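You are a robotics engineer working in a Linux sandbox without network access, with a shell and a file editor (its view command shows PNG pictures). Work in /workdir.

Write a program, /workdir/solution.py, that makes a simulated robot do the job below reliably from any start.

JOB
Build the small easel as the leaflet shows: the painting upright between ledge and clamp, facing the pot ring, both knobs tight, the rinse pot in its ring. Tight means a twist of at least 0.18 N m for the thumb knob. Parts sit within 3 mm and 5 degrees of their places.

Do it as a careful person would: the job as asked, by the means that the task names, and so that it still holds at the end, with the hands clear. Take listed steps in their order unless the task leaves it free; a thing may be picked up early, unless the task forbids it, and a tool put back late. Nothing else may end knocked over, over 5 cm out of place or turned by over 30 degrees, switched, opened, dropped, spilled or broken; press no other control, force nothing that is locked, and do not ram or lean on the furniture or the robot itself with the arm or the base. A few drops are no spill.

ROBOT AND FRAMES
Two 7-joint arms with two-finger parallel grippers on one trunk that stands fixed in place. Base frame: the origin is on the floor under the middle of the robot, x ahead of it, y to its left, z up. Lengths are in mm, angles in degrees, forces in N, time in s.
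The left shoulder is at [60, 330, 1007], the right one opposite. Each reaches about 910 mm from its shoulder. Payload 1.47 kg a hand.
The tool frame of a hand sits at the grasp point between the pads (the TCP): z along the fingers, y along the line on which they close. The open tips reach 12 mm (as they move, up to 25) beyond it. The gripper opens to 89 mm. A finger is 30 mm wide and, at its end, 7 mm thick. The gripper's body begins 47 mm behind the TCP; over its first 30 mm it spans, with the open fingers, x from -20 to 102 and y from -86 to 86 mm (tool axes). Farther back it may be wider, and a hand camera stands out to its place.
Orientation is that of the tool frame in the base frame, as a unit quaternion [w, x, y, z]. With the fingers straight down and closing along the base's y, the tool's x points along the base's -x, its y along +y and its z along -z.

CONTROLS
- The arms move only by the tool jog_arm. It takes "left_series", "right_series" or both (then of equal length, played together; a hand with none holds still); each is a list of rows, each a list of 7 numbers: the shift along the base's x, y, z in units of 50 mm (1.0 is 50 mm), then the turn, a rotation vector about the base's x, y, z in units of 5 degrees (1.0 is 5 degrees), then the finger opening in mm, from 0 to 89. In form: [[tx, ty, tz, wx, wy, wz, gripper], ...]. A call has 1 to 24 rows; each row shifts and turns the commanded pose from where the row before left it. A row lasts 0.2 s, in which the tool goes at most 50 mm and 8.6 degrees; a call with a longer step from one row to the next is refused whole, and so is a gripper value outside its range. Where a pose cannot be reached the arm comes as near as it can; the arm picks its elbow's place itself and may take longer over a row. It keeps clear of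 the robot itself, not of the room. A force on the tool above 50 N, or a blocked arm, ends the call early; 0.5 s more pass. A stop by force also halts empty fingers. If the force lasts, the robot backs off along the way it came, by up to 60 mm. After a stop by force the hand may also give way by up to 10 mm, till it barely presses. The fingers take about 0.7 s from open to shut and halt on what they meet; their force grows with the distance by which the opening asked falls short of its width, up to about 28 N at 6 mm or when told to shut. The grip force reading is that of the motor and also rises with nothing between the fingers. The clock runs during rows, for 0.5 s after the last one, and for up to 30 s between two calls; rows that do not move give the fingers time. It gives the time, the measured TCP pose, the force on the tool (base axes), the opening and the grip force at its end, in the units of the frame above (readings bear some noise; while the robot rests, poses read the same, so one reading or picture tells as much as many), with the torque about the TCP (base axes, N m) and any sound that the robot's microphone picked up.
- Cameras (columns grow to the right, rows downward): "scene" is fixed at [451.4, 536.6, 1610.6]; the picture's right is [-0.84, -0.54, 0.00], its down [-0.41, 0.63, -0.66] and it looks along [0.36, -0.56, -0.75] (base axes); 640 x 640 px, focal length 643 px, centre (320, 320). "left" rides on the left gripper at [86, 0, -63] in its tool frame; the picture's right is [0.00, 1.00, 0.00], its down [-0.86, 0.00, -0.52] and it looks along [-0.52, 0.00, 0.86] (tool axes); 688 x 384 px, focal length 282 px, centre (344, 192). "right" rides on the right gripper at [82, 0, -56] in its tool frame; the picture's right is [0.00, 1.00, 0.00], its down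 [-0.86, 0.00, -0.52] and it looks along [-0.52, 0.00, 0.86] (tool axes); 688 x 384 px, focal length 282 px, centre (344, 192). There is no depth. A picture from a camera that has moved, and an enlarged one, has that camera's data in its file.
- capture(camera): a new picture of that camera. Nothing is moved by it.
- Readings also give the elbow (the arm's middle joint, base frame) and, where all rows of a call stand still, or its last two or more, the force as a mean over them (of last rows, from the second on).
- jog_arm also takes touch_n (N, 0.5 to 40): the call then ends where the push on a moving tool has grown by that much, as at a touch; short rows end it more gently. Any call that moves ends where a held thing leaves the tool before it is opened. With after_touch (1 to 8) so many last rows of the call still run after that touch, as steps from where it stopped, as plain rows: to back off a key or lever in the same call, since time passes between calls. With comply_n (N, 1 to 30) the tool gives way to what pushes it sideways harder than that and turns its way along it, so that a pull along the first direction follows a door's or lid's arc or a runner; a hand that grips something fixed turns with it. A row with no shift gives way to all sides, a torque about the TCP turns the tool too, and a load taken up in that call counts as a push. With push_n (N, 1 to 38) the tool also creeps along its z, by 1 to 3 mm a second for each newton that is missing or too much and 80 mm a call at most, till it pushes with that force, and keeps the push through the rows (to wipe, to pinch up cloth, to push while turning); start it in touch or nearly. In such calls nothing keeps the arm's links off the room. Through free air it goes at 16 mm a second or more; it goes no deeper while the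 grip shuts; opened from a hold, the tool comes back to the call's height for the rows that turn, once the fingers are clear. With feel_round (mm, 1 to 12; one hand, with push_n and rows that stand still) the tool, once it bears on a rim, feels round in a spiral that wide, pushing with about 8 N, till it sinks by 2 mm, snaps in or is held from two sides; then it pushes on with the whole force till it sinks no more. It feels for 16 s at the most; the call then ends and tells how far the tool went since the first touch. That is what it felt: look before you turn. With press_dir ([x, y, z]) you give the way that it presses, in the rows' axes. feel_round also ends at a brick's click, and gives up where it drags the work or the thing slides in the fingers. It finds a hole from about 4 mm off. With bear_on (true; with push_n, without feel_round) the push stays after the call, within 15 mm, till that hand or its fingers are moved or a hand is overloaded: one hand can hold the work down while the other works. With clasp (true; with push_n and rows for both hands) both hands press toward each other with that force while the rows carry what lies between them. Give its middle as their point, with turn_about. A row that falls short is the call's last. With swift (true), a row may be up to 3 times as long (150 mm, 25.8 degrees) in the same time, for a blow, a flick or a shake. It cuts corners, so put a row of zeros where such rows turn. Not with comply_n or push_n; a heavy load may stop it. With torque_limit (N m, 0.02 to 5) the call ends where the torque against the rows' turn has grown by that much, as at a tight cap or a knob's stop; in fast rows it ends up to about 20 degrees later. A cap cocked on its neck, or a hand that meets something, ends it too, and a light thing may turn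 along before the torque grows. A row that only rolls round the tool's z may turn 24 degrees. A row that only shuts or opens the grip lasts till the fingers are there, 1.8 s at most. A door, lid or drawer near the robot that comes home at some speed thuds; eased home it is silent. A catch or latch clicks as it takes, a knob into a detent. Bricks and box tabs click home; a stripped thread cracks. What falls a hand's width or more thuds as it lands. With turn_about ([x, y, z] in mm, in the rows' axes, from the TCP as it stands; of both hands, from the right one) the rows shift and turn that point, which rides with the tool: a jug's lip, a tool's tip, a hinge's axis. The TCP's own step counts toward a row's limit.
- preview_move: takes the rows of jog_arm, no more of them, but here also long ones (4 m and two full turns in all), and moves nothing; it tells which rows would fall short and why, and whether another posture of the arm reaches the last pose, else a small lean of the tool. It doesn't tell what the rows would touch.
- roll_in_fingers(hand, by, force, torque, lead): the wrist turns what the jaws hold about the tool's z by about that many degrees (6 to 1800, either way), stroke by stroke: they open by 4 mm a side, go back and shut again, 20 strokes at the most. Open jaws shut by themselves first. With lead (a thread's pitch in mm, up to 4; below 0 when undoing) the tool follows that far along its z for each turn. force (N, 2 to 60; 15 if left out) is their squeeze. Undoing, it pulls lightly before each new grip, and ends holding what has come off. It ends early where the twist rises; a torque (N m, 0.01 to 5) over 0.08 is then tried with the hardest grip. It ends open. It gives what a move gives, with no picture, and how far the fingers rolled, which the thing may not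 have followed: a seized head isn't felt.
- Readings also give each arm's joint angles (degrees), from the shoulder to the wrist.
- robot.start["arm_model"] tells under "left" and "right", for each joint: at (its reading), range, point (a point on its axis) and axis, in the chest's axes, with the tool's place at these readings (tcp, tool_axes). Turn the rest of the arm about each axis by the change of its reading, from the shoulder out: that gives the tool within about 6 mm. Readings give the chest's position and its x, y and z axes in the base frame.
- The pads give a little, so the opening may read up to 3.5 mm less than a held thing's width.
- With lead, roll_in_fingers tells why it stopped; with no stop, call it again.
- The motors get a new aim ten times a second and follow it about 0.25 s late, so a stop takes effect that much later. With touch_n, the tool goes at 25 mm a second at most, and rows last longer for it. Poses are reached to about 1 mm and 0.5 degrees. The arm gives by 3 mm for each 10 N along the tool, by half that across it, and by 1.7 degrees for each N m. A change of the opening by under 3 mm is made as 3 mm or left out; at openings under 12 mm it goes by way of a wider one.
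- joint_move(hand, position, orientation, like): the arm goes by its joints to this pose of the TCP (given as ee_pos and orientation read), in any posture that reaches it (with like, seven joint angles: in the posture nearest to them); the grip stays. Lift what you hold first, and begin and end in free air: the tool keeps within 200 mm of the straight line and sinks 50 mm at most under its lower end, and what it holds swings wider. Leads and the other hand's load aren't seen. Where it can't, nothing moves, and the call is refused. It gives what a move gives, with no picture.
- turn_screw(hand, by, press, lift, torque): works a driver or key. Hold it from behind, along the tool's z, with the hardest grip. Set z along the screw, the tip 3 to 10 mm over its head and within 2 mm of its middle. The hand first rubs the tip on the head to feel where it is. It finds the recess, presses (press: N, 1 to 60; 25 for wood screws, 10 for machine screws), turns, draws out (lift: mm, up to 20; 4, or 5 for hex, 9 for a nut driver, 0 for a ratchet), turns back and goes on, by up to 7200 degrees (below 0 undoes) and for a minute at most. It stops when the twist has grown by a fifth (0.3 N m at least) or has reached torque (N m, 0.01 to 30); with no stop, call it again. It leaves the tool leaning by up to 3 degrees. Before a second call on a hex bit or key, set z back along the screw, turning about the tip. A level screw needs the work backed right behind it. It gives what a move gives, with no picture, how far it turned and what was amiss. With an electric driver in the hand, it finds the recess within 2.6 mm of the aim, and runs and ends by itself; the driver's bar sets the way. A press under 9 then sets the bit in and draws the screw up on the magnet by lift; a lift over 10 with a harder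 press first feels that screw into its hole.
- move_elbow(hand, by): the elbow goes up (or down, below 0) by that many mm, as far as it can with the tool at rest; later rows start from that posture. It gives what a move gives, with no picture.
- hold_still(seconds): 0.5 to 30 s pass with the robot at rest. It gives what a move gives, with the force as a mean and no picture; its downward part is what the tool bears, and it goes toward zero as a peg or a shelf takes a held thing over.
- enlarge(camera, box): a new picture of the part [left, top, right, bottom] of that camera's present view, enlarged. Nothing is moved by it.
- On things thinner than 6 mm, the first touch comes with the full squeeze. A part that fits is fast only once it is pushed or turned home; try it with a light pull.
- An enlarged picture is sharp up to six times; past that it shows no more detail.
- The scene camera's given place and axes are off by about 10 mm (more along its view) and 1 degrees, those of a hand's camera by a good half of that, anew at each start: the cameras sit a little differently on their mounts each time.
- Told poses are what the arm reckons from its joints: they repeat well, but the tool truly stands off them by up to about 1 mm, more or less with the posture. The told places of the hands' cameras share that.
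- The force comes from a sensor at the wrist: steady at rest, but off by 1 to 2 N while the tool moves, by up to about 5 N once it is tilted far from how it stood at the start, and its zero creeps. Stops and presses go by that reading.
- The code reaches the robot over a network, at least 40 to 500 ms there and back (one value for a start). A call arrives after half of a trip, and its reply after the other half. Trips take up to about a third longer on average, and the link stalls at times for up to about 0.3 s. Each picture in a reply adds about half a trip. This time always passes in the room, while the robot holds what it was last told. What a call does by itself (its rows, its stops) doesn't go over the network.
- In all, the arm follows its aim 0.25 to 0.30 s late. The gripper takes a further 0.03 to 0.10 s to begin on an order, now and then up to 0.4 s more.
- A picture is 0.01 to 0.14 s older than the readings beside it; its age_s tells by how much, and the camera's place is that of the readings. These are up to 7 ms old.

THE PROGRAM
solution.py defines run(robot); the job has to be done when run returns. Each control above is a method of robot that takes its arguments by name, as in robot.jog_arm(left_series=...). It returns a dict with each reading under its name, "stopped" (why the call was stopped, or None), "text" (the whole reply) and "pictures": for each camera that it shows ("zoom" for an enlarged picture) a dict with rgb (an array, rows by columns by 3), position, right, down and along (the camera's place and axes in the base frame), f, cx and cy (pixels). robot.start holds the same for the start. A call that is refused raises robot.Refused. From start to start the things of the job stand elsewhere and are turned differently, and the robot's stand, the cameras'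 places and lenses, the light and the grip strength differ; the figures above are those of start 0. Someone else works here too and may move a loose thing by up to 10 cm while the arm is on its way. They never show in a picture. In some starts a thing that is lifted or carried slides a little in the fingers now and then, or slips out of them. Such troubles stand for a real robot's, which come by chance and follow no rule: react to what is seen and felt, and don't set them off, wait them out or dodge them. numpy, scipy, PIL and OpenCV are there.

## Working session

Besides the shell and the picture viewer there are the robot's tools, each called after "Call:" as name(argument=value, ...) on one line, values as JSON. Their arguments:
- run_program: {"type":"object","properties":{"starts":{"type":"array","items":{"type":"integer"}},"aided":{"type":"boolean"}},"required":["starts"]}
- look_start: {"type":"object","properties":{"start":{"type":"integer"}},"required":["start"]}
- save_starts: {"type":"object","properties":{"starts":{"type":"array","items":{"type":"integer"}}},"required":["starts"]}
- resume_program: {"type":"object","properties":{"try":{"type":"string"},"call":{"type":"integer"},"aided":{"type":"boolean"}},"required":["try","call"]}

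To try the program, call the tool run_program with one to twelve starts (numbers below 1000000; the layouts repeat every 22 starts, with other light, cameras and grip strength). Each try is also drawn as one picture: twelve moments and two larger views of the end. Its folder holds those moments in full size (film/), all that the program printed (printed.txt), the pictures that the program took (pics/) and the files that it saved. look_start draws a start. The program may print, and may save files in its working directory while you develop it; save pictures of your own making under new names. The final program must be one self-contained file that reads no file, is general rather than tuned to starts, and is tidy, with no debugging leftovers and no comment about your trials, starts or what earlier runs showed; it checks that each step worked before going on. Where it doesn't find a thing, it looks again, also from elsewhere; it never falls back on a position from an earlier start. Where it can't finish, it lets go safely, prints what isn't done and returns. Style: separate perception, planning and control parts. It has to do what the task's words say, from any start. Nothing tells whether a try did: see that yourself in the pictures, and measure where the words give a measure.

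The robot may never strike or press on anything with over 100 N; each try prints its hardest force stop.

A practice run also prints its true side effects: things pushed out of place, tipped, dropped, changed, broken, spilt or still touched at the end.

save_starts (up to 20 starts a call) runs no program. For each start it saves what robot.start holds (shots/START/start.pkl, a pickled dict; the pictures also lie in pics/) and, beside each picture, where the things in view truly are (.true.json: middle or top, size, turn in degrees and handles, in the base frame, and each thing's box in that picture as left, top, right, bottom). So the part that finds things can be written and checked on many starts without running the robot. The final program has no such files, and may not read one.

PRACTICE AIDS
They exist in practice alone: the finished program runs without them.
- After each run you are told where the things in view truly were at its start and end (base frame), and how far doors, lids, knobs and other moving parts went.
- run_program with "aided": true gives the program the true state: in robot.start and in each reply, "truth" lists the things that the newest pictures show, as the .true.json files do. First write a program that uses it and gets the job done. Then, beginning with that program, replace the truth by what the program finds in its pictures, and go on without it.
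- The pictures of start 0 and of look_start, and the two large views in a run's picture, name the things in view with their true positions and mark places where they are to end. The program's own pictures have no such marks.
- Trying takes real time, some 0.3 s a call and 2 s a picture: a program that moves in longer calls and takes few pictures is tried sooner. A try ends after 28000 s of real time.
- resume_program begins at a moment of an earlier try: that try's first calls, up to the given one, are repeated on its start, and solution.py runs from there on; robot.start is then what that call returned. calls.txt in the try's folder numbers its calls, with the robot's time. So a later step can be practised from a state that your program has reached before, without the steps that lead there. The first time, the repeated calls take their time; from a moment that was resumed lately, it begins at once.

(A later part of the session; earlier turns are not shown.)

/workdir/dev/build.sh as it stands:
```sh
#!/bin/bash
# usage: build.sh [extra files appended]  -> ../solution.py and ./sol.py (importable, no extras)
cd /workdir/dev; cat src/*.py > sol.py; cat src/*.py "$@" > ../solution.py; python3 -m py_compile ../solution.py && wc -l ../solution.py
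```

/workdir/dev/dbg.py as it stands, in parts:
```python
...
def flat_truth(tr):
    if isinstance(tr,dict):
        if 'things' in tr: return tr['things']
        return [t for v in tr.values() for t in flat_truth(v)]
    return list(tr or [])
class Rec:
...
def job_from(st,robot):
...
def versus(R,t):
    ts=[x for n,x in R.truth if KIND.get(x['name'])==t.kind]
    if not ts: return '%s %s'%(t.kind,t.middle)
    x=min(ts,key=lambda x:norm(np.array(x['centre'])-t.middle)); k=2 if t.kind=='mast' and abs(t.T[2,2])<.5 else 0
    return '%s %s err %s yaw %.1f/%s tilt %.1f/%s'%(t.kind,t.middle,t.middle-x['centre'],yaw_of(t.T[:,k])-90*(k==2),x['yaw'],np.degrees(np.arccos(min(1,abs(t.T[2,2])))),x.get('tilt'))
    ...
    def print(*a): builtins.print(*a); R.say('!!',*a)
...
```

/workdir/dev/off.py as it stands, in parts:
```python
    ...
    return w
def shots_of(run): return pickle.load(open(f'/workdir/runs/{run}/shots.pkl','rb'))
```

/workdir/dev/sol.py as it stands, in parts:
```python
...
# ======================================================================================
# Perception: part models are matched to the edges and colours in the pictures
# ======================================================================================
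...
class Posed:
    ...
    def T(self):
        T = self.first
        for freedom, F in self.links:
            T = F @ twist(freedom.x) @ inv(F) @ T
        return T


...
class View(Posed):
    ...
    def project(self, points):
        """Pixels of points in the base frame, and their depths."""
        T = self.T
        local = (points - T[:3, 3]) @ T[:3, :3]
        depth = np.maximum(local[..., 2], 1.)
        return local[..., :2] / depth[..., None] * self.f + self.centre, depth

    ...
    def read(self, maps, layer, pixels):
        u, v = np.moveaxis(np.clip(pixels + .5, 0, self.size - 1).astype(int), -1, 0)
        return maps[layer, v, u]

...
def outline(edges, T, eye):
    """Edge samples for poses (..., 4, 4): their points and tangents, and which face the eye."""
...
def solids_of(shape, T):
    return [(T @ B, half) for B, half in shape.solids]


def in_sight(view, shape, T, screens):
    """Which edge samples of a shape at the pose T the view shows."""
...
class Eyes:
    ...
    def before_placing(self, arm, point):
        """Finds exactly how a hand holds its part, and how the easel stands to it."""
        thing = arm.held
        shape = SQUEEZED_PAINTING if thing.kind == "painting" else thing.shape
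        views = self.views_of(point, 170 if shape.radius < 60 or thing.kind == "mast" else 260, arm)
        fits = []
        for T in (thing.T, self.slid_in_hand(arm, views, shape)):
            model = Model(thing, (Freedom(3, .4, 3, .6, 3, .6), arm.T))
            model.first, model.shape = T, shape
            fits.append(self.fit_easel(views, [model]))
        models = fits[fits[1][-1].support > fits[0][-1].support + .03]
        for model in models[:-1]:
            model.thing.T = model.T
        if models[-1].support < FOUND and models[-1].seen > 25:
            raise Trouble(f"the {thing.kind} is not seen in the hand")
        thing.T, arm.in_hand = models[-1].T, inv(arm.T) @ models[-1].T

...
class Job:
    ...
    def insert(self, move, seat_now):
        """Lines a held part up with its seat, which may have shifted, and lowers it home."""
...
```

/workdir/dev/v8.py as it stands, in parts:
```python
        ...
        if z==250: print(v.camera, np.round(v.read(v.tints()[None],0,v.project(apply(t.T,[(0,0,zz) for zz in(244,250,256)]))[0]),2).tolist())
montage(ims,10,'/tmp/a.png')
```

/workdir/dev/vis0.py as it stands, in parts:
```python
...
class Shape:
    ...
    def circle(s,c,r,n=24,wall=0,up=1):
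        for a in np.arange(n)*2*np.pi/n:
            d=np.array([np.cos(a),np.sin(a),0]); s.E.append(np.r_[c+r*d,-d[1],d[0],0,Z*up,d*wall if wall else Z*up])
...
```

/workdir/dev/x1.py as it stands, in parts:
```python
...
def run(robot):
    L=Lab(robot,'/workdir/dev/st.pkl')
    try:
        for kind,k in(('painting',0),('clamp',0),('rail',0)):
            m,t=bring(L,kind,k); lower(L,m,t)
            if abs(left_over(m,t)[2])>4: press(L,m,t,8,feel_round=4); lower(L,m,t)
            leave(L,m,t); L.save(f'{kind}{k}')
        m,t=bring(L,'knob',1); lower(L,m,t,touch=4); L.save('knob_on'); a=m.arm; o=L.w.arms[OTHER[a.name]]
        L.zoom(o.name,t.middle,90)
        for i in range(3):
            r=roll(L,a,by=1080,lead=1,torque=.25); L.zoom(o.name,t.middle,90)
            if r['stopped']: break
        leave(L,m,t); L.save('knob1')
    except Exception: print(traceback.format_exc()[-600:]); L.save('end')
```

```bash
cd /workdir/dev; sed -i 's/models = fits\[fits\[1\]\[-1\].support > fits\[0\]\[-1\].support + .03\]/models = fits[1] if fits[1][-1].support > fits[0][-1].support + .03 else fits[0]/' src/60_eyes.py
cat > rp.py <<'E'
# replay of recorded tries
import sys,glob,pickle,numpy as np,cv2,time
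sys.path.insert(0,'/workdir/dev')
exec(open('/workdir/dev/sol.py').read()+open('/workdir/dev/dbg.py').read())
def load(run):
    d=glob.glob(f'/workdir/runs/{run}')[0]; f=open(d+'/rec.pkl','rb'); calls={}; states=[]
    while True:
        try: x=pickle.load(f)
        except Exception: break
        if x[0]=='call': calls[x[1]]=x[2:]
        else: states.append(x[1:])
    files=sorted(glob.glob(d+'/pics/*.png')); later=[p for p in files if not p.split('/')[-1].startswith('000')]
    need=[(n,c) for n in sorted(calls) if n>min(calls) for c in calls[n][2]['pictures']]
    later=later[-len(need):] if len(later)>len(need) and min(calls)>0 else later
    paths=dict(zip(need,later)); paths.update({(0,c):f'{d}/pics/000_{c}.png' for c in('scene','left','right')})
    return calls,states,paths
class Replay:
    class Refused(Exception): pass
    def __init__(s,rec,n): s.calls,_,s.paths=rec; s.n=n; s.truth=[]; s.start=s.reply(n) if n==0 else s.calls[n][2]
    def reply(s,n):
        r=dict(s.calls[n][2]); r['pictures']={c:{**p,'rgb':cv2.imread(s.paths[n,c])[...,::-1]} for c,p in r['pictures'].items()}
        if r['pictures'] and r.get('truth'): s.truth=[(n,t) for t in flat_truth(r['truth'])]+[(k,t) for k,t in s.truth if k>n-3]
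        return r
    def __getattr__(s,name):
        def call(**k):
            s.n+=1; assert s.calls[s.n][0]==name,(s.n,s.calls[s.n][0],name); return s.reply(s.n)
        return call
def at(rec,name,n):
    """job, robot and arguments at the entry of a recorded method"""
    n,_,args,st=min((x for x in rec[1] if x[1]==name),key=lambda x:abs(x[0]-n))
    R=Replay(rec,n); j=job_from(pickle.loads(pickle.dumps(st)),R)
    return j,R,[j.world.arms[v] if k=='arm' else j.world.things[v] if k=='thing' else v for k,v in args]
def spy(j):
    views=[]; w,c=j.eyes.whole,j.eyes.close_up
    def keep(f):
        def g(*a):
            v=f(*a)
            if v not in views: views.append(v)
            return v
        return g
    j.eyes.whole,j.eyes.close_up=keep(w),keep(c); return views
def draw(v,things,scale=1):
    im=cv2.resize(v.rgb.astype(np.uint8),None,fx=scale,fy=scale,interpolation=cv2.INTER_CUBIC)
    for t in things:
        scr=[b for o in things if o is not t for b in solids_of(o.shape,o.T)]
        seen=in_sight(v,t.shape,t.T,scr)
        for u in v.project(outline(t.shape.edges[seen],t.T,v.T[:3,3])[0])[0]:
            u=(u+.5)*scale; cv2.circle(im,(int(u[0]),int(u[1])),1,(0,255,0),-1)
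    return im
def montage(ims,n,path,size=None):
    if size: ims=[cv2.resize(i,(int(i.shape[1]*size/i.shape[0]),size),interpolation=cv2.INTER_AREA) for i in ims]
    rows=[np.hstack([np.pad(i,((0,max(x.shape[0] for x in ims[k:k+n])-i.shape[0]),(0,0),(0,0))) for i in ims[k:k+n]]) for k in range(0,len(ims),n)]
    W=max(r.shape[1] for r in rows); cv2.imwrite(path,np.vstack([np.pad(r,((0,0),(0,W-r.shape[1]),(0,0))) for r in rows])[...,::-1])
def pics(rec,ns,path='/tmp/a.png',n=3,size=384): montage([cv2.imread(p)[...,::-1] for (k,c),p in rec[2].items() if k in ns],n,path,size)
def save_state(rec,name,n,path='/workdir/dev/st.pkl'):
    n,_,args,st=min((x for x in rec[1] if x[1]==name),key=lambda x:abs(x[0]-n)); pickle.dump((n,st),open(path,'wb')); return n
E
./build.sh dbg.py; export OMP_NUM_THREADS=1 OPENBLAS_NUM_THREADS=1; cat > t4.py <<'E'
from rp import *
ims=[]
for r in('013_start12','013_start6'):
    rec=load(r); j,R,a=at(rec,'before_placing',64); vs=spy(j); t=time.time(); print(versus(R,a[0].held)); j.eyes.before_placing(*a); print(versus(R,a[0].held),time.time()-t)
    ims+=[draw(v,j.world.things) for v in vs]
montage(ims,3,'/tmp/a.png',384)
E
python3 t4.py
```

```text
2236 ../solution.py
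mast [632.1 -15.3 949.8]
mast [633.9 -15.6 949.7] err [-0.1 -0.6 -0.3] yaw 24.3/-65.0 tilt 10.9/11 0.8041377067565918
mast [632.6 -20.9 950.8]
mast [633.4 -20.7 951.9] err [0.4 0.3 0.9] yaw 25.0/-65.0 tilt 11.1/11 0.6924309730529785
```

View /tmp/a.png

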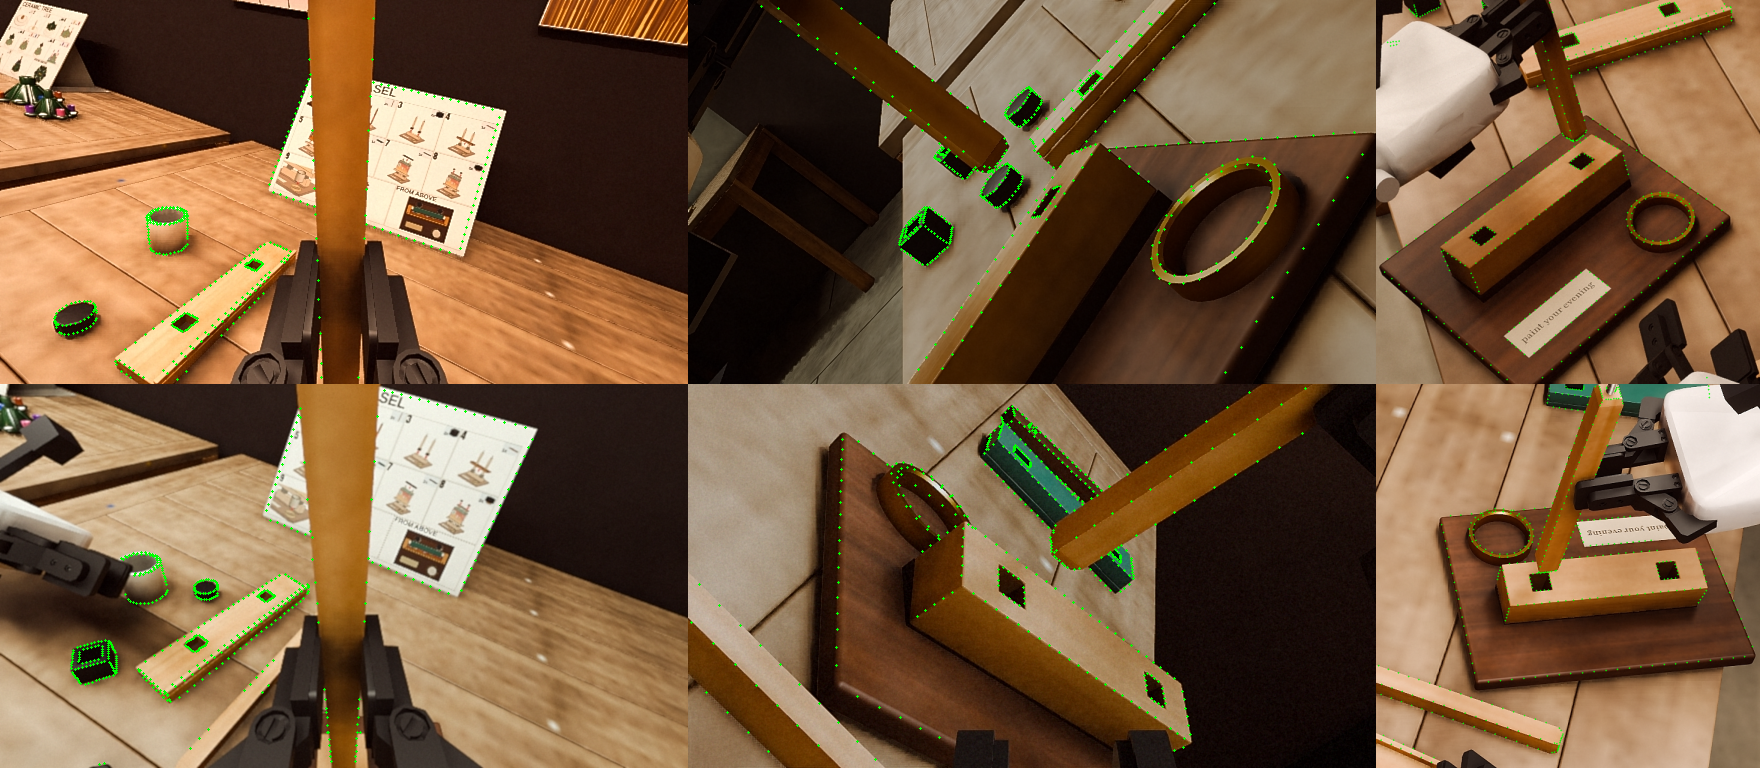

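Call:
run_program(starts=[1,0,7,13], aided=true)

```text
start 1: the program ran to its end; ended at 329 s after 160 calls; force stops 0; side effects: none; picture: runs/014_start1/film.png
truly, at the start (base frame, mm): easel base middle [655.0, -98.0, 769.0], turned -89.0 degrees; easel mast middle [685.0, 58.0, 748.0], turned -92.0 degrees; spacer block middle [596.0, 206.0, 753.0], turned -72.0 degrees; easel mast middle [748.0, -259.0, 748.0], turned -88.0 degrees; spacer block middle [651.0, 308.0, 753.0], turned -78.0 degrees; canvas ledge middle [756.0, 143.0, 750.0], turned 9.0 degrees; balloon painting middle [818.0, -434.0, 813.0], turned -100.0 degrees; canvas clamp middle [663.0, -362.0, 750.0], turned 9.0 degrees; head rail middle [662.0, -456.0, 747.0], turned -18.0 degrees; rinse pot middle [731.0, 254.0, 765.0], turned -86.0 degrees; thumb knob middle [568.0, 134.0, 749.0], turned -87.0 degrees; thumb knob middle [797.0, 255.0, 749.0], turned -56.0 degrees
truly, at the end (base frame, mm): easel base middle [606.0, -116.0, 769.0], turned 30.0 degrees; easel mast middle [685.0, 58.0, 748.0], turned -92.0 degrees; spacer block middle [596.0, 206.0, 753.0], turned -72.0 degrees; easel mast middle [748.0, -259.0, 748.0], turned -88.0 degrees; spacer block middle [651.0, 308.0, 753.0], turned -78.0 degrees; canvas ledge middle [756.0, 143.0, 750.0], turned 9.0 degrees; balloon painting middle [818.0, -434.0, 813.0], turned -100.0 degrees; canvas clamp middle [663.0, -362.0, 750.0], turned 9.0 degrees; head rail middle [662.0, -456.0, 747.0], turned -18.0 degrees; rinse pot middle [731.0, 254.0, 765.0], turned -86.0 degrees; thumb knob middle [568.0, 134.0, 749.0], turned -87.0 degrees; canvas stand middle [818.0, -434.0, 760.0], turned -100.0 degrees
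Trouble: the mast is not where it was
Trouble: the mast is not where it was
Trouble: the mast is not where it was
Trouble: the mast is not where it was
Trouble: the mast is not where it was
Trouble: the mast is not where it was
Trouble: the mast is not where it was
Trouble: the mast is not where it was
Not done: mast, mast, spacer, spacer, ledge, painting, clamp, rail, knob, knob, pot

start 0: the program ran to its end; ended at 1124 s after 499 calls; force stops 0; side effects: none; picture: runs/014_start0/film.png
truly, at the start (base frame, mm): easel base middle [721.0, -96.0, 769.0], turned -83.0 degrees; easel mast middle [709.0, 83.0, 748.0], turned -94.0 degrees; spacer block middle [592.0, 213.0, 753.0], turned -94.0 degrees; easel mast middle [659.0, -267.0, 748.0], turned -91.0 degrees; spacer block middle [527.0, 209.0, 753.0], turned -88.0 degrees; canvas ledge middle [670.0, 155.0, 750.0], turned 0.0 degrees; balloon painting middle [929.0, -385.0, 813.0], turned -110.0 degrees; canvas clamp middle [645.0, -334.0, 750.0], turned 5.0 degrees; head rail middle [700.0, -462.0, 747.0], turned 2.0 degrees; rinse pot middle [741.0, 288.0, 765.0], turned -65.0 degrees; thumb knob middle [716.0, 224.0, 749.0], turned -81.0 degrees; thumb knob middle [645.0, 235.0, 749.0], turned -103.0 degrees
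truly, at the end (base frame, mm): easel base middle [605.0, -80.0, 769.0], turned 25.0 degrees; easel mast middle [538.0, -65.0, 889.0], turned -155.0 degrees; spacer block middle [544.0, -80.0, 807.0], turned -65.0 degrees; easel mast middle [637.0, -19.0, 889.0], turned -65.0 degrees; spacer block middle [644.0, -33.0, 807.0], turned -65.0 degrees; canvas ledge middle [595.0, -59.0, 832.0], turned 25.0 degrees; balloon painting middle [593.0, -57.0, 901.0], turned 25.0 degrees; canvas clamp middle [584.0, -36.0, 966.0], turned 25.0 degrees; head rail middle [578.0, -22.0, 1002.0], turned 25.0 degrees; rinse pot middle [741.0, 288.0, 765.0], turned -65.0 degrees; thumb knob middle [626.0, 4.0, 1017.0], turned -157.0 degrees; thumb knob middle [83.0, -195.0, 55.0], turned -99.0 degrees
Trouble: the knob could not be gripped
Trouble: the knob lies elsewhere
Trouble: the knob is not seen in its place
Trouble: no knob is to be seen
Trouble: the knob is not seen in its place
Trouble: no knob is to be seen
Trouble: no knob is to be seen
Trouble: no knob is to be seen
Trouble: no knob is to be seen
Trouble: no knob is to be seen
Trouble: no knob is to be seen
Not done: knob, pot

start 7: the program ran to its end; ended at 1138 s after 445 calls; force stops 0; side effects: none; picture: runs/014_start7/film.png
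truly, at the start (base frame, mm): easel base middle [666.0, -99.0, 769.0], turned -112.0 degrees; easel mast middle [653.0, 76.0, 748.0], turned -91.0 degrees; spacer block middle [528.0, 130.0, 753.0], turned -71.0 degrees; easel mast middle [670.0, -276.0, 748.0], turned -91.0 degrees; spacer block middle [527.0, 215.0, 753.0], turned -112.0 degrees; canvas ledge middle [739.0, 159.0, 750.0], turned 2.0 degrees; balloon painting middle [866.0, -421.0, 813.0], turned -72.0 degrees; canvas clamp middle [588.0, -347.0, 750.0], turned 9.0 degrees; head rail middle [604.0, -471.0, 747.0], turned 6.0 degrees; rinse pot middle [784.0, 289.0, 765.0], turned -77.0 degrees; thumb knob middle [580.0, 145.0, 749.0], turned -106.0 degrees; thumb knob middle [720.0, 324.0, 749.0], turned -63.0 degrees
truly, at the end (base frame, mm): easel base middle [604.0, -85.0, 769.0], turned 20.0 degrees; easel mast middle [538.0, -65.0, 889.0], turned -160.0 degrees; spacer block middle [544.0, -80.0, 807.0], turned -70.0 degrees; easel mast middle [641.0, -27.0, 889.0], turned 20.0 degrees; spacer block middle [647.0, -42.0, 807.0], turned -70.0 degrees; canvas ledge middle [596.0, -64.0, 832.0], turned 20.0 degrees; balloon painting middle [597.0, -61.0, 901.0], turned 20.0 degrees; canvas clamp middle [588.0, -39.0, 966.0], turned 20.0 degrees; head rail middle [582.0, -25.0, 1002.0], turned 21.0 degrees; rinse pot middle [784.0, 289.0, 765.0], turned -77.0 degrees; thumb knob middle [530.0, -41.0, 1017.0], turned -114.0 degrees; thumb knob middle [633.0, -4.0, 1017.0], turned -80.0 degrees
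Trouble: the pot is not where it was
Trouble: the pot is not where it was
Trouble: the pot is not where it was
Trouble: no pot is to be seen
Trouble: the pot is not where it was
Trouble: the pot is not where it was
Trouble: the pot is not where it was
Trouble: the pot is not where it was
Not done: pot

start 13: the program ran to its end; ended at 1149 s after 440 calls; force stops 0; side effects: none; picture: runs/014_start13/film.png
truly, at the start (base frame, mm): easel base middle [650.0, -84.0, 769.0], turned -81.0 degrees; easel mast middle [686.0, 75.0, 748.0], turned -90.0 degrees; spacer block middle [590.0, 223.0, 753.0], turned -78.0 degrees; easel mast middle [687.0, -245.0, 748.0], turned -91.0 degrees; spacer block middle [538.0, 240.0, 753.0], turned -107.0 degrees; canvas ledge middle [640.0, 145.0, 750.0], turned -8.0 degrees; balloon painting middle [866.0, -461.0, 813.0], turned -59.0 degrees; canvas clamp middle [648.0, -337.0, 750.0], turned -6.0 degrees; head rail middle [600.0, -464.0, 747.0], turned 1.0 degrees; rinse pot middle [761.0, 246.0, 765.0], turned -128.0 degrees; thumb knob middle [650.0, 233.0, 749.0], turned -91.0 degrees; thumb knob middle [801.0, 150.0, 749.0], turned -104.0 degrees
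truly, at the end (base frame, mm): easel base middle [606.0, -93.0, 769.0], turned 20.0 degrees; easel mast middle [539.0, -72.0, 889.0], turned -160.0 degrees; spacer block middle [648.0, -50.0, 807.0], turned -70.0 degrees; easel mast middle [642.0, -35.0, 890.0], turned 20.0 degrees; spacer block middle [545.0, -88.0, 807.0], turned -70.0 degrees; canvas ledge middle [598.0, -71.0, 832.0], turned 20.0 degrees; balloon painting middle [599.0, -69.0, 901.0], turned 20.0 degrees; canvas clamp middle [588.0, -48.0, 966.0], turned 20.0 degrees; head rail middle [583.0, -33.0, 1002.0], turned 20.0 degrees; rinse pot middle [761.0, 246.0, 765.0], turned -128.0 degrees; thumb knob middle [633.0, -12.0, 1018.0], turned -114.0 degrees; thumb knob middle [531.0, -49.0, 1017.0], turned 163.0 degrees
Trouble: the spacer lies elsewhere
Trouble: the pot is not where it was
Trouble: the pot is not where it was
Trouble: the pot is not where it was
Trouble: the pot is not where it was
Trouble: the pot is not where it was
Trouble: the pot is not where it was
Trouble: the pot is not where it was
Trouble: the pot is not where it was
Not done: pot
```

```bash
cd /workdir/dev; grep -E "^(#|!!|==|END|  REF)" ../runs/014_start7/log.txt | grep -v "^#    " | cut -c1-250 | head -120
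```

```text
== find_missing call 25 t=39
# find_missing [] cpu 0.0
# survey edge 482.0 left [ 7.2  0.   5.9 -0.2  0.2 -0.4] right [-4.6 -4.8 -1.1 -0.1 -0.3  0.5] scene [ 6.2 -0.1 11.8  0.3  0.1 -2.1]
== place_base call 25 t=39
# before_pick base [666.3 -99.2 768.5] err [ 0.3 -0.2 -0.5] yaw -112.0/-112.0 tilt 0.1/0 cpu 1.0
# lower height -0.3 lateral [0.1 0.4] cpu 0.0
# place_base True base [604.8 -85.6 768.4] err [ 0.8 -0.6 -0.6] yaw 19.9/20.0 tilt 0.0/0 cpu 3.0
== mount mast 0 call 40 t=95
# next_move right [ 670.2 -276.8  748. ] cost 2.0 table False hook None toolz [-0.0, -0.0, -1.0] -> [-0.33, 0.92, -0.19] cpu 0.9
# before_pick mast [ 669.7 -276.8  748. ] err [-0.3 -0.8 -0. ] yaw -91.0/-91.0 tilt 90.0/90 cpu 0.9
  REFUSED joint_move [  -4.4   50.7   17.2   64.2   62.7   92.5 -113.9] [ 644.2  -32.6 1012.7] it found no way there; nothing moved
# before_placing mast [638.6 -16.7 949.2] err [-0.4  0.3  0.2] yaw 110.1/20.0 tilt 10.3/11 | bas:0.94/430 mas:0.97/194 cpu 0.6
# lower height -0.0 lateral [1.5 0.3] cpu 0.0
# after_placing True mast [641.7 -27.7 889.1] err [-0.3 -0.7  0.1] yaw 19.2/20.0 tilt 10.9/11 | bas:0.94/545 mas:0.91/226 | misfit 0.15 [ 0.1  0.  -0.  -0.   0.  -0.7] cpu 0.2
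== mount mast 1 call 64 t=133
# next_move left [654.1  75.8 747.6] cost 2.7 table False hook None toolz [0.0, 0.0, -1.0] -> [0.33, -0.92, 0.19] cpu 0.6
# before_pick mast [654.1  76.  747.8] err [ 1.1 -0.  -0.2] yaw -91.3/-91.0 tilt 90.0/90 cpu 1.0
  REFUSED joint_move [  5.6  19.2  15.7 131.7 128.8  77.9  19.5] [527.1 -34.9 985.4] it found no way there; nothing moved
  REFUSED joint_move [  5.4   6.2  17.  131.6 129.3  71.1  30.7] [ 527.1  -34.9 1075.4] it found no way there; nothing moved
# before_placing mast [534.5 -54.2 948.8] err [ 0.5  0.8 -0.2] yaw -69.4/-160.0 tilt 10.7/11 | bas:0.96/361 mas:0.96/201 mas:0.88/150 cpu 0.7
# lower height 0.8 lateral [0.7 0.6] cpu 0.0
# after_placing True mast [538.8 -64.2 889.4] err [0.8 0.8 0.4] yaw 20.1/-160.0 tilt 10.9/11 | bas:0.95/445 mas:0.91/247 mas:0.83/222 | misfit 0.05 [-0.2 -0.  -0.  -0.  -0.1  0.2] cpu 0.2
== mount spacer 0 call 88 t=175
# next_move left [527.6 215.3 752.7] cost 1.8 table False hook None toolz [-0.23, -0.56, -0.79] -> [0.25, -0.7, -0.66] cpu 0.8
# before_pick spacer [527.6 213.8 752.5] err [ 0.6 -1.2 -0.5] yaw 67.4/-112.0 tilt 0.1/0 cpu 0.6
# before_placing spacer [ 631.6    3.5 1053.2] err [-0.4  0.5  0.2] yaw 109.9/-70.0 tilt 10.0/11 | bas:0.97/35 mas:0.89/182 mas:0.83/212 spa:0.70/75 cpu 0.6
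# lower height 2.8 lateral [ 0.8 -0.1] cpu 0.0
# after_placing True spacer [648.9 -42.2 808.1] err [ 0.9 -0.2  1.1] yaw 21.3/-70.0 tilt 10.1/10 | bas:0.90/334 mas:0.98/150 mas:0.91/170 spa:0.90/210 | misfit 0.65 [ 0.6 -0.3  1.8  0.8 -1.9  1.1] cpu 0.2
== mount spacer 1 call 111 t=216
# next_move left [528.5 130.  752.3] cost 1.9 table False hook None toolz [0.58, 0.2, -0.79] -> [0.63, 0.07, -0.78] cpu 0.4
# before_pick spacer [528.2 130.3 752.9] err [ 0.2  0.3 -0.1] yaw 17.7/-71.0 tilt 0.0/0 cpu 0.8
# before_placing spacer [ 527.3  -34.9 1052.5] err [0.3 0.1 0.5] yaw 20.0/-70.0 tilt 10.7/10 | bas:0.90/277 mas:0.89/226 mas:0.89/225 spa:0.92/91 spa:0.85/72 cpu 0.8
# lower height 2.6 lateral [ 0.1 -0.1] cpu 0.0
# after_placing True spacer [544.9 -78.7 807. ] err [0.9 0.3 0. ] yaw 20.6/-70.0 tilt 9.0/10 | bas:0.89/470 mas:0.98/114 mas:0.94/142 spa:0.87/204 spa:0.92/84 | misfit 0.46 [ 0.1  0.5  1.3  1.9 -0.8  0.6] cpu 0.2
== mount ledge 0 call 134 t=260
# next_move left [739.9 159.1 750. ] cost 9.2 table False hook None toolz [0.5, 0.03, -0.87] -> [0.52, 0.02, -0.85] cpu 0.5
# before_pick ledge [739.9 159.1 750. ] err [0.9 0.1 0. ] yaw 2.5/2.0 tilt 0.3/0 cpu 0.8
# before_placing ledge [ 585.1  -22.9 1051.5] err [1.1 0.1 0.5] yaw 19.9/20.0 tilt 10.5/11 | bas:0.92/384 mas:0.85/167 mas:0.87/247 spa:1.00/84 spa:0.91/150 led:0.91/285 cpu 0.8
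# lower height 2.8 lateral [0.7 0. ] cpu 0.0
# after_placing True ledge [598.8 -62.8 831.2] err [ 0.8  0.2 -0.8] yaw 20.1/20.0 tilt 9.6/10 | bas:0.92/392 led:0.94/370 mas:0.96/132 mas:0.86/212 spa:0.75/27 spa:0.55/30 | misfit 0.40 [ 0.5  0.5  1.   1.3 -0.4  0.2] cpu 0.2
== mount painting 0 call 158 t=303
# next_move right [ 867.1 -422.1  813. ] cost 5.4 table False hook 44 toolz [0.46, -0.13, -0.88] -> [0.3, -0.09, -0.95] cpu 5.9
# before_pick painting [ 865.7 -421.4  812.9] err [-0.3 -0.4 -0.1] yaw -72.8/-72.0 tilt 0.4/90 cpu 0.9
# before_placing painting [604.3 -77.7 938.4] err [ 0.3 -0.7  1.4] yaw 20.1/20.0 tilt 11.2/79 | bas:0.95/314 led:0.97/397 mas:0.96/236 mas:0.96/160 spa:0.87/49 spa:0.81/48 pai:0.96/162 cpu 0.9
# lower height 3.4 lateral [1.3 0.7] cpu 0.0
# before_placing painting [604.3 -79.  938. ] err [ 0.3 -1.   1. ] yaw 20.0/20.0 tilt 10.8/80 | bas:0.92/314 led:0.97/397 mas:0.98/236 mas:0.99/163 spa:0.89/48 spa:0.82/48 pai:0.93/165 cpu 0.9
# lower height 3.1 lateral [ 0.6 -0.4] cpu 0.0
# lower height 1.6 lateral [1.7 3.9] cpu 0.0
# after_placing True painting [599.3 -59.2 901.4] err [ 0.3 -0.2  0.4] yaw 20.1/20.0 tilt 11.2/79 | bas:0.93/351 led:0.98/278 pai:0.93/218 mas:0.96/207 mas:0.93/177 spa:0.90/48 spa:0.82/48 | misfit 0.96 [ 1.9  1.2  1.8 -0.3 -0.9 -0. ] cpu 0.2
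# lower height 2.0 lateral [1.4 0.6] cpu 0.0
# after_placing True painting [598.1 -60.5 901.5] err [ 0.1 -0.5  0.5] yaw 19.9/20.0 tilt 11.6/79 | bas:0.94/353 led:0.99/270 pai:0.94/220 mas:0.98/207 mas:0.95/168 spa:0.91/48 spa:0.89/47 | misfit 0.62 [ 0.3  0.6  1.7 -0.7 -1.1 -0.3] cpu 0.2
== mount clamp 0 call 200 t=390
# next_move right [ 588.5 -347.6  749.5] cost 1.4 table False hook None toolz [0.13, 0.02, -0.99] -> [0.17, -0.14, -0.98] cpu 0.4
# before_pick clamp [ 588.2 -347.7  749.4] err [ 0.2 -0.7 -0.6] yaw 9.1/9.0 tilt 0.1/0 cpu 0.9
# before_placing clamp [ 587.3  -23.8 1050.4] err [ 0.3 -0.8  0.4] yaw 20.0/20.0 tilt 10.6/11 | bas:0.84/247 led:0.97/202 pai:0.91/154 mas:0.80/85 mas:0.87/167 spa:1.00/17 spa:1.00/17 cla:0.95/299 cpu 1.0
# lower height -4.7 lateral [0.5 0.8] cpu 0.0
# after_placing True clamp [591.3 -38.  966.5] err [1.3 0.  0.5] yaw 20.1/20.0 tilt 11.3/11 | bas:0.92/230 cla:0.96/309 led:0.98/155 pai:0.97/94 mas:0.93/219 mas:0.89/240 spa:1.00/17 spa:1.00/17 | misfit 0.48 [ 0.3  0.7  1.2 -0.4 -0.8 -0.1] cpu 0.3
== mount rail 0 call 227 t=436
# next_move right [ 605.2 -472.   746.8] cost 2.1 table False hook None toolz [-0.0, -0.0, -1.0] -> [0.05, -0.18, -0.98] cpu 0.3
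# before_pick rail [ 605.1 -471.9  746.8] err [ 1.1 -0.9 -0.2] yaw 5.6/6.0 tilt 0.1/0 cpu 0.7
# before_placing rail [ 585.   -17.  1045.6] err [ 1.  -0.  -0.4] yaw 19.8/20.0 tilt 11.4/11 | bas:0.99/205 cla:0.98/254 led:0.97/234 pai:0.95/129 mas:0.95/170 mas:0.86/183 spa:0.82/43 spa:0.94/38 rai:0.96/232 cpu 0.9
# lower height -0.1 lateral [ 1.1 -0. ] cpu 0.0
# after_placing True rail [ 586.9  -24.4 1001.9] err [ 0.9 -0.4 -0.1] yaw 20.2/20.0 tilt 11.8/11 | bas:0.99/170 cla:0.99/255 led:0.98/126 pai:0.93/104 mas:0.81/101 rai:0.97/264 mas:0.87/111 spa:1.00/17 spa:1.00/17 | misfit 0.21 [ 0.4  0.  -0.1 -0.8 -
== mount knob 0 call 252 t=471
# next_move left [720.7 324.9 748.8] cost 2.3 table False hook None toolz [0.0, 0.0, -1.0] -> [0.05, -0.18, -0.98] cpu 2.2
# before_pick knob [721.2 324.1 748.7] err [ 1.2  0.1 -0.3] yaw 11.4/-63.0 tilt 0.0/0 cpu 0.9
# before_placing knob [ 634.7    2.5 1047.2] err [-0.3  0.5 -0.8] yaw 20.0/-53.0 tilt 11.4/11 | bas:0.93/198 cla:0.74/144 led:0.95/111 pai:0.89/101 mas:0.76/85 rai:0.88/155 mas:0.83/18 spa:1.00/2 spa:1.00/17 kno:0.69/43 cpu 0.8
# lower height 3.7 lateral [ 0.1 -0.8] cpu 0.0
# after_placing True knob [ 633.6   -3.2 1016.9] err [ 1.6 -0.2 -0.1] yaw 20.7/-79.0 tilt 11.0/11 | bas:0.87/128 cla:0.48/101 led:0.89/53 pai:0.46/39 mas:0.38/30 rai:0.66/99 mas:0.00/0 spa:0.00/0 spa:1.00/17 kno:0.70/100 | misfit 0.27 [ 0.4  0.1 -0.7
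== mount knob 1 call 278 t=659
# next_move left [581.5 144.9 748.7] cost 1.4 table False hook None toolz [-0.0, -0.0, -1.0] -> [0.06, -0.18, -0.98] cpu 1.7
# before_pick knob [581.8 145.  748.9] err [ 1.8  0.  -0.1] yaw 1.5/-106.0 tilt 0.0/0 cpu 0.7
# before_placing knob [ 529.   -37.7 1046. ] err [ 0.   0.3 -1. ] yaw 20.5/-88.0 tilt 10.6/10 | bas:0.90/150 cla:0.70/236 led:0.92/114 pai:0.70/79 mas:0.92/31 rai:0.87/205 mas:0.80/66 spa:1.00/19 spa:1.00/17 kno:0.79/100 kno:0.44/54 cpu 0.7
# lower height 6.0 lateral [ 0.2 -0.3] cpu 0.0
# after_placing True knob [ 530.7  -41.1 1016.8] err [ 0.7 -0.1 -0.2] yaw 20.3/-114.0 tilt 10.9/11 | bas:0.90/227 cla:0.75/240 led:0.97/144 pai:0.86/102 mas:0.91/31 rai:0.85/208 mas:0.80/38 spa:1.00/17 kno:0.59/126 spa:1.00/17 kno:0.84/119 | misfit 0
== mount pot 0 call 304 t=841
# next_move left [785.2 289.8 765. ] cost 0.8 table True hook None toolz [0.38, -0.06, -0.92] -> [0.38, -0.04, -0.92] cpu 7.2
!! Trouble: the pot is not where it was
== recover call 309 t=855
== find_missing None call 309 t=855
# find_missing [] cpu 7.6
== mount pot 0 call 327 t=883
# next_move left [785.2 289.2 765.1] cost 0.8 table True hook None toolz [0.37, 0.08, -0.92] -> [0.37, -0.11, -0.92] cpu 7.9
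!! Trouble: the pot is not where it was
== recover call 331 t=899
== find_missing None call 331 t=899
# find_missing [] cpu 2.6
== mount pot 0 call 340 t=914
# next_move left [785.1 289.8 765. ] cost 0.8 table True hook None toolz [0.37, 0.08, -0.92] -> [0.38, -0.0, -0.92] cpu 6.4
!! Trouble: the pot is not where it was
== recover call 345 t=928
== find_missing None call 345 t=928
# find_missing [['pot']] cpu 9.5
== mount pot 0 call 364 t=960
!! Trouble: no pot is to be seen
== recover call 364 t=960
== find_missing None call 364 t=960
# find_missing [] cpu 2.6
== mount pot 0 call 374 t=980
# next_move left [785.3 289.4 764.9] cost 0.8 table True hook None toolz [0.38, -0.05, -0.92] -> [0.38, -0.07, -0.92] cpu 7.9
!! Trouble: the pot is not where it was
== recover call 379 t=998
== find_missing None call 379 t=998
# find_missing [] cpu 7.7
== mount pot 0 call 398 t=1032
# next_move left [784.8 288.8 765.1] cost 0.8 table True hook None toolz [0.38, 0.05, -0.92] -> [0.38, -0.02, -0.92] cpu 8.3
!! Trouble: the pot is not where it was
== recover call 402 t=1048
== find_missing None call 402 t=1048
# find_missing [] cpu 2.5
== mount pot 0 call 412 t=1066
# next_move left [784.9 290.  765. ] cost 0.9 table True hook None toolz [0.38, -0.02, -0.92] -> [0.38, 0.06, -0.92] cpu 8.1
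!! Trouble: the pot is not where it was
== recover call 417 t=1083
== find_missing None call 417 t=1083
# find_missing [] cpu 7.5
== mount pot 0 call 436 t=1115
# next_move left [782.1 287.1 764.9] cost 0.8 table True hook None toolz [0.38, -0.02, -0.92] -> [0.36, -0.13, -0.92] cpu 8.0
!! Trouble: the pot is not where it was
!! Not done: pot
```

```bash
cd /workdir; ls dev dev/src runs | head -150; wc -l dev/src/*
```

```text
dev:
build.sh
dbg.py
e1.py
e2.py
e3.py
e4.py
f1.py
f2.py
fake.py
g1.py
g2.py
h0.py
k0.py
k1.py
lib0.py
m1.py
m2.py
m3.py
mount0.npy
mount0b.npy
o_survey.py
off.py
p1.py
p2.py
p3.py
rp.py
s1.py
sheet.py
sol.py
src
st.pkl
t1.py
t2.py
t3.py
t4.py
v1.py
v10.py
v2.py
v3.py
v4.py
v5.py
v6.py
v7.py
v8.py
v9.py
vis0.py
x1.py

dev/src:
00_head.py
10_parts.py
20_robot.py
25_world.py
30_perception.py
32_search.py
40_planning.py
45_ways.py
50_control.py
60_eyes.py
70_job.py

runs:
002_start0
003_start3
004_start0
005_start0
006_start0
007_start0
007_start16
007_start18
008_start0
008_start1
008_start2
008_start3
009_start10
009_start11
009_start12
009_start13
009_start14
009_start15
009_start4
009_start5
009_start6
009_start7
009_start8
009_start9
010_start6
011_start6
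012_start6
013_start12
013_start6
014_start0
014_start1
014_start13
014_start7
   166 dev/src/00_head.py
   271 dev/src/10_parts.py
   153 dev/src/20_robot.py
    53 dev/src/25_world.py
   223 dev/src/30_perception.py
   218 dev/src/32_search.py
   314 dev/src/40_planning.py
   170 dev/src/45_ways.py
   125 dev/src/50_control.py
   237 dev/src/60_eyes.py
   213 dev/src/70_job.py
  2143 total
```

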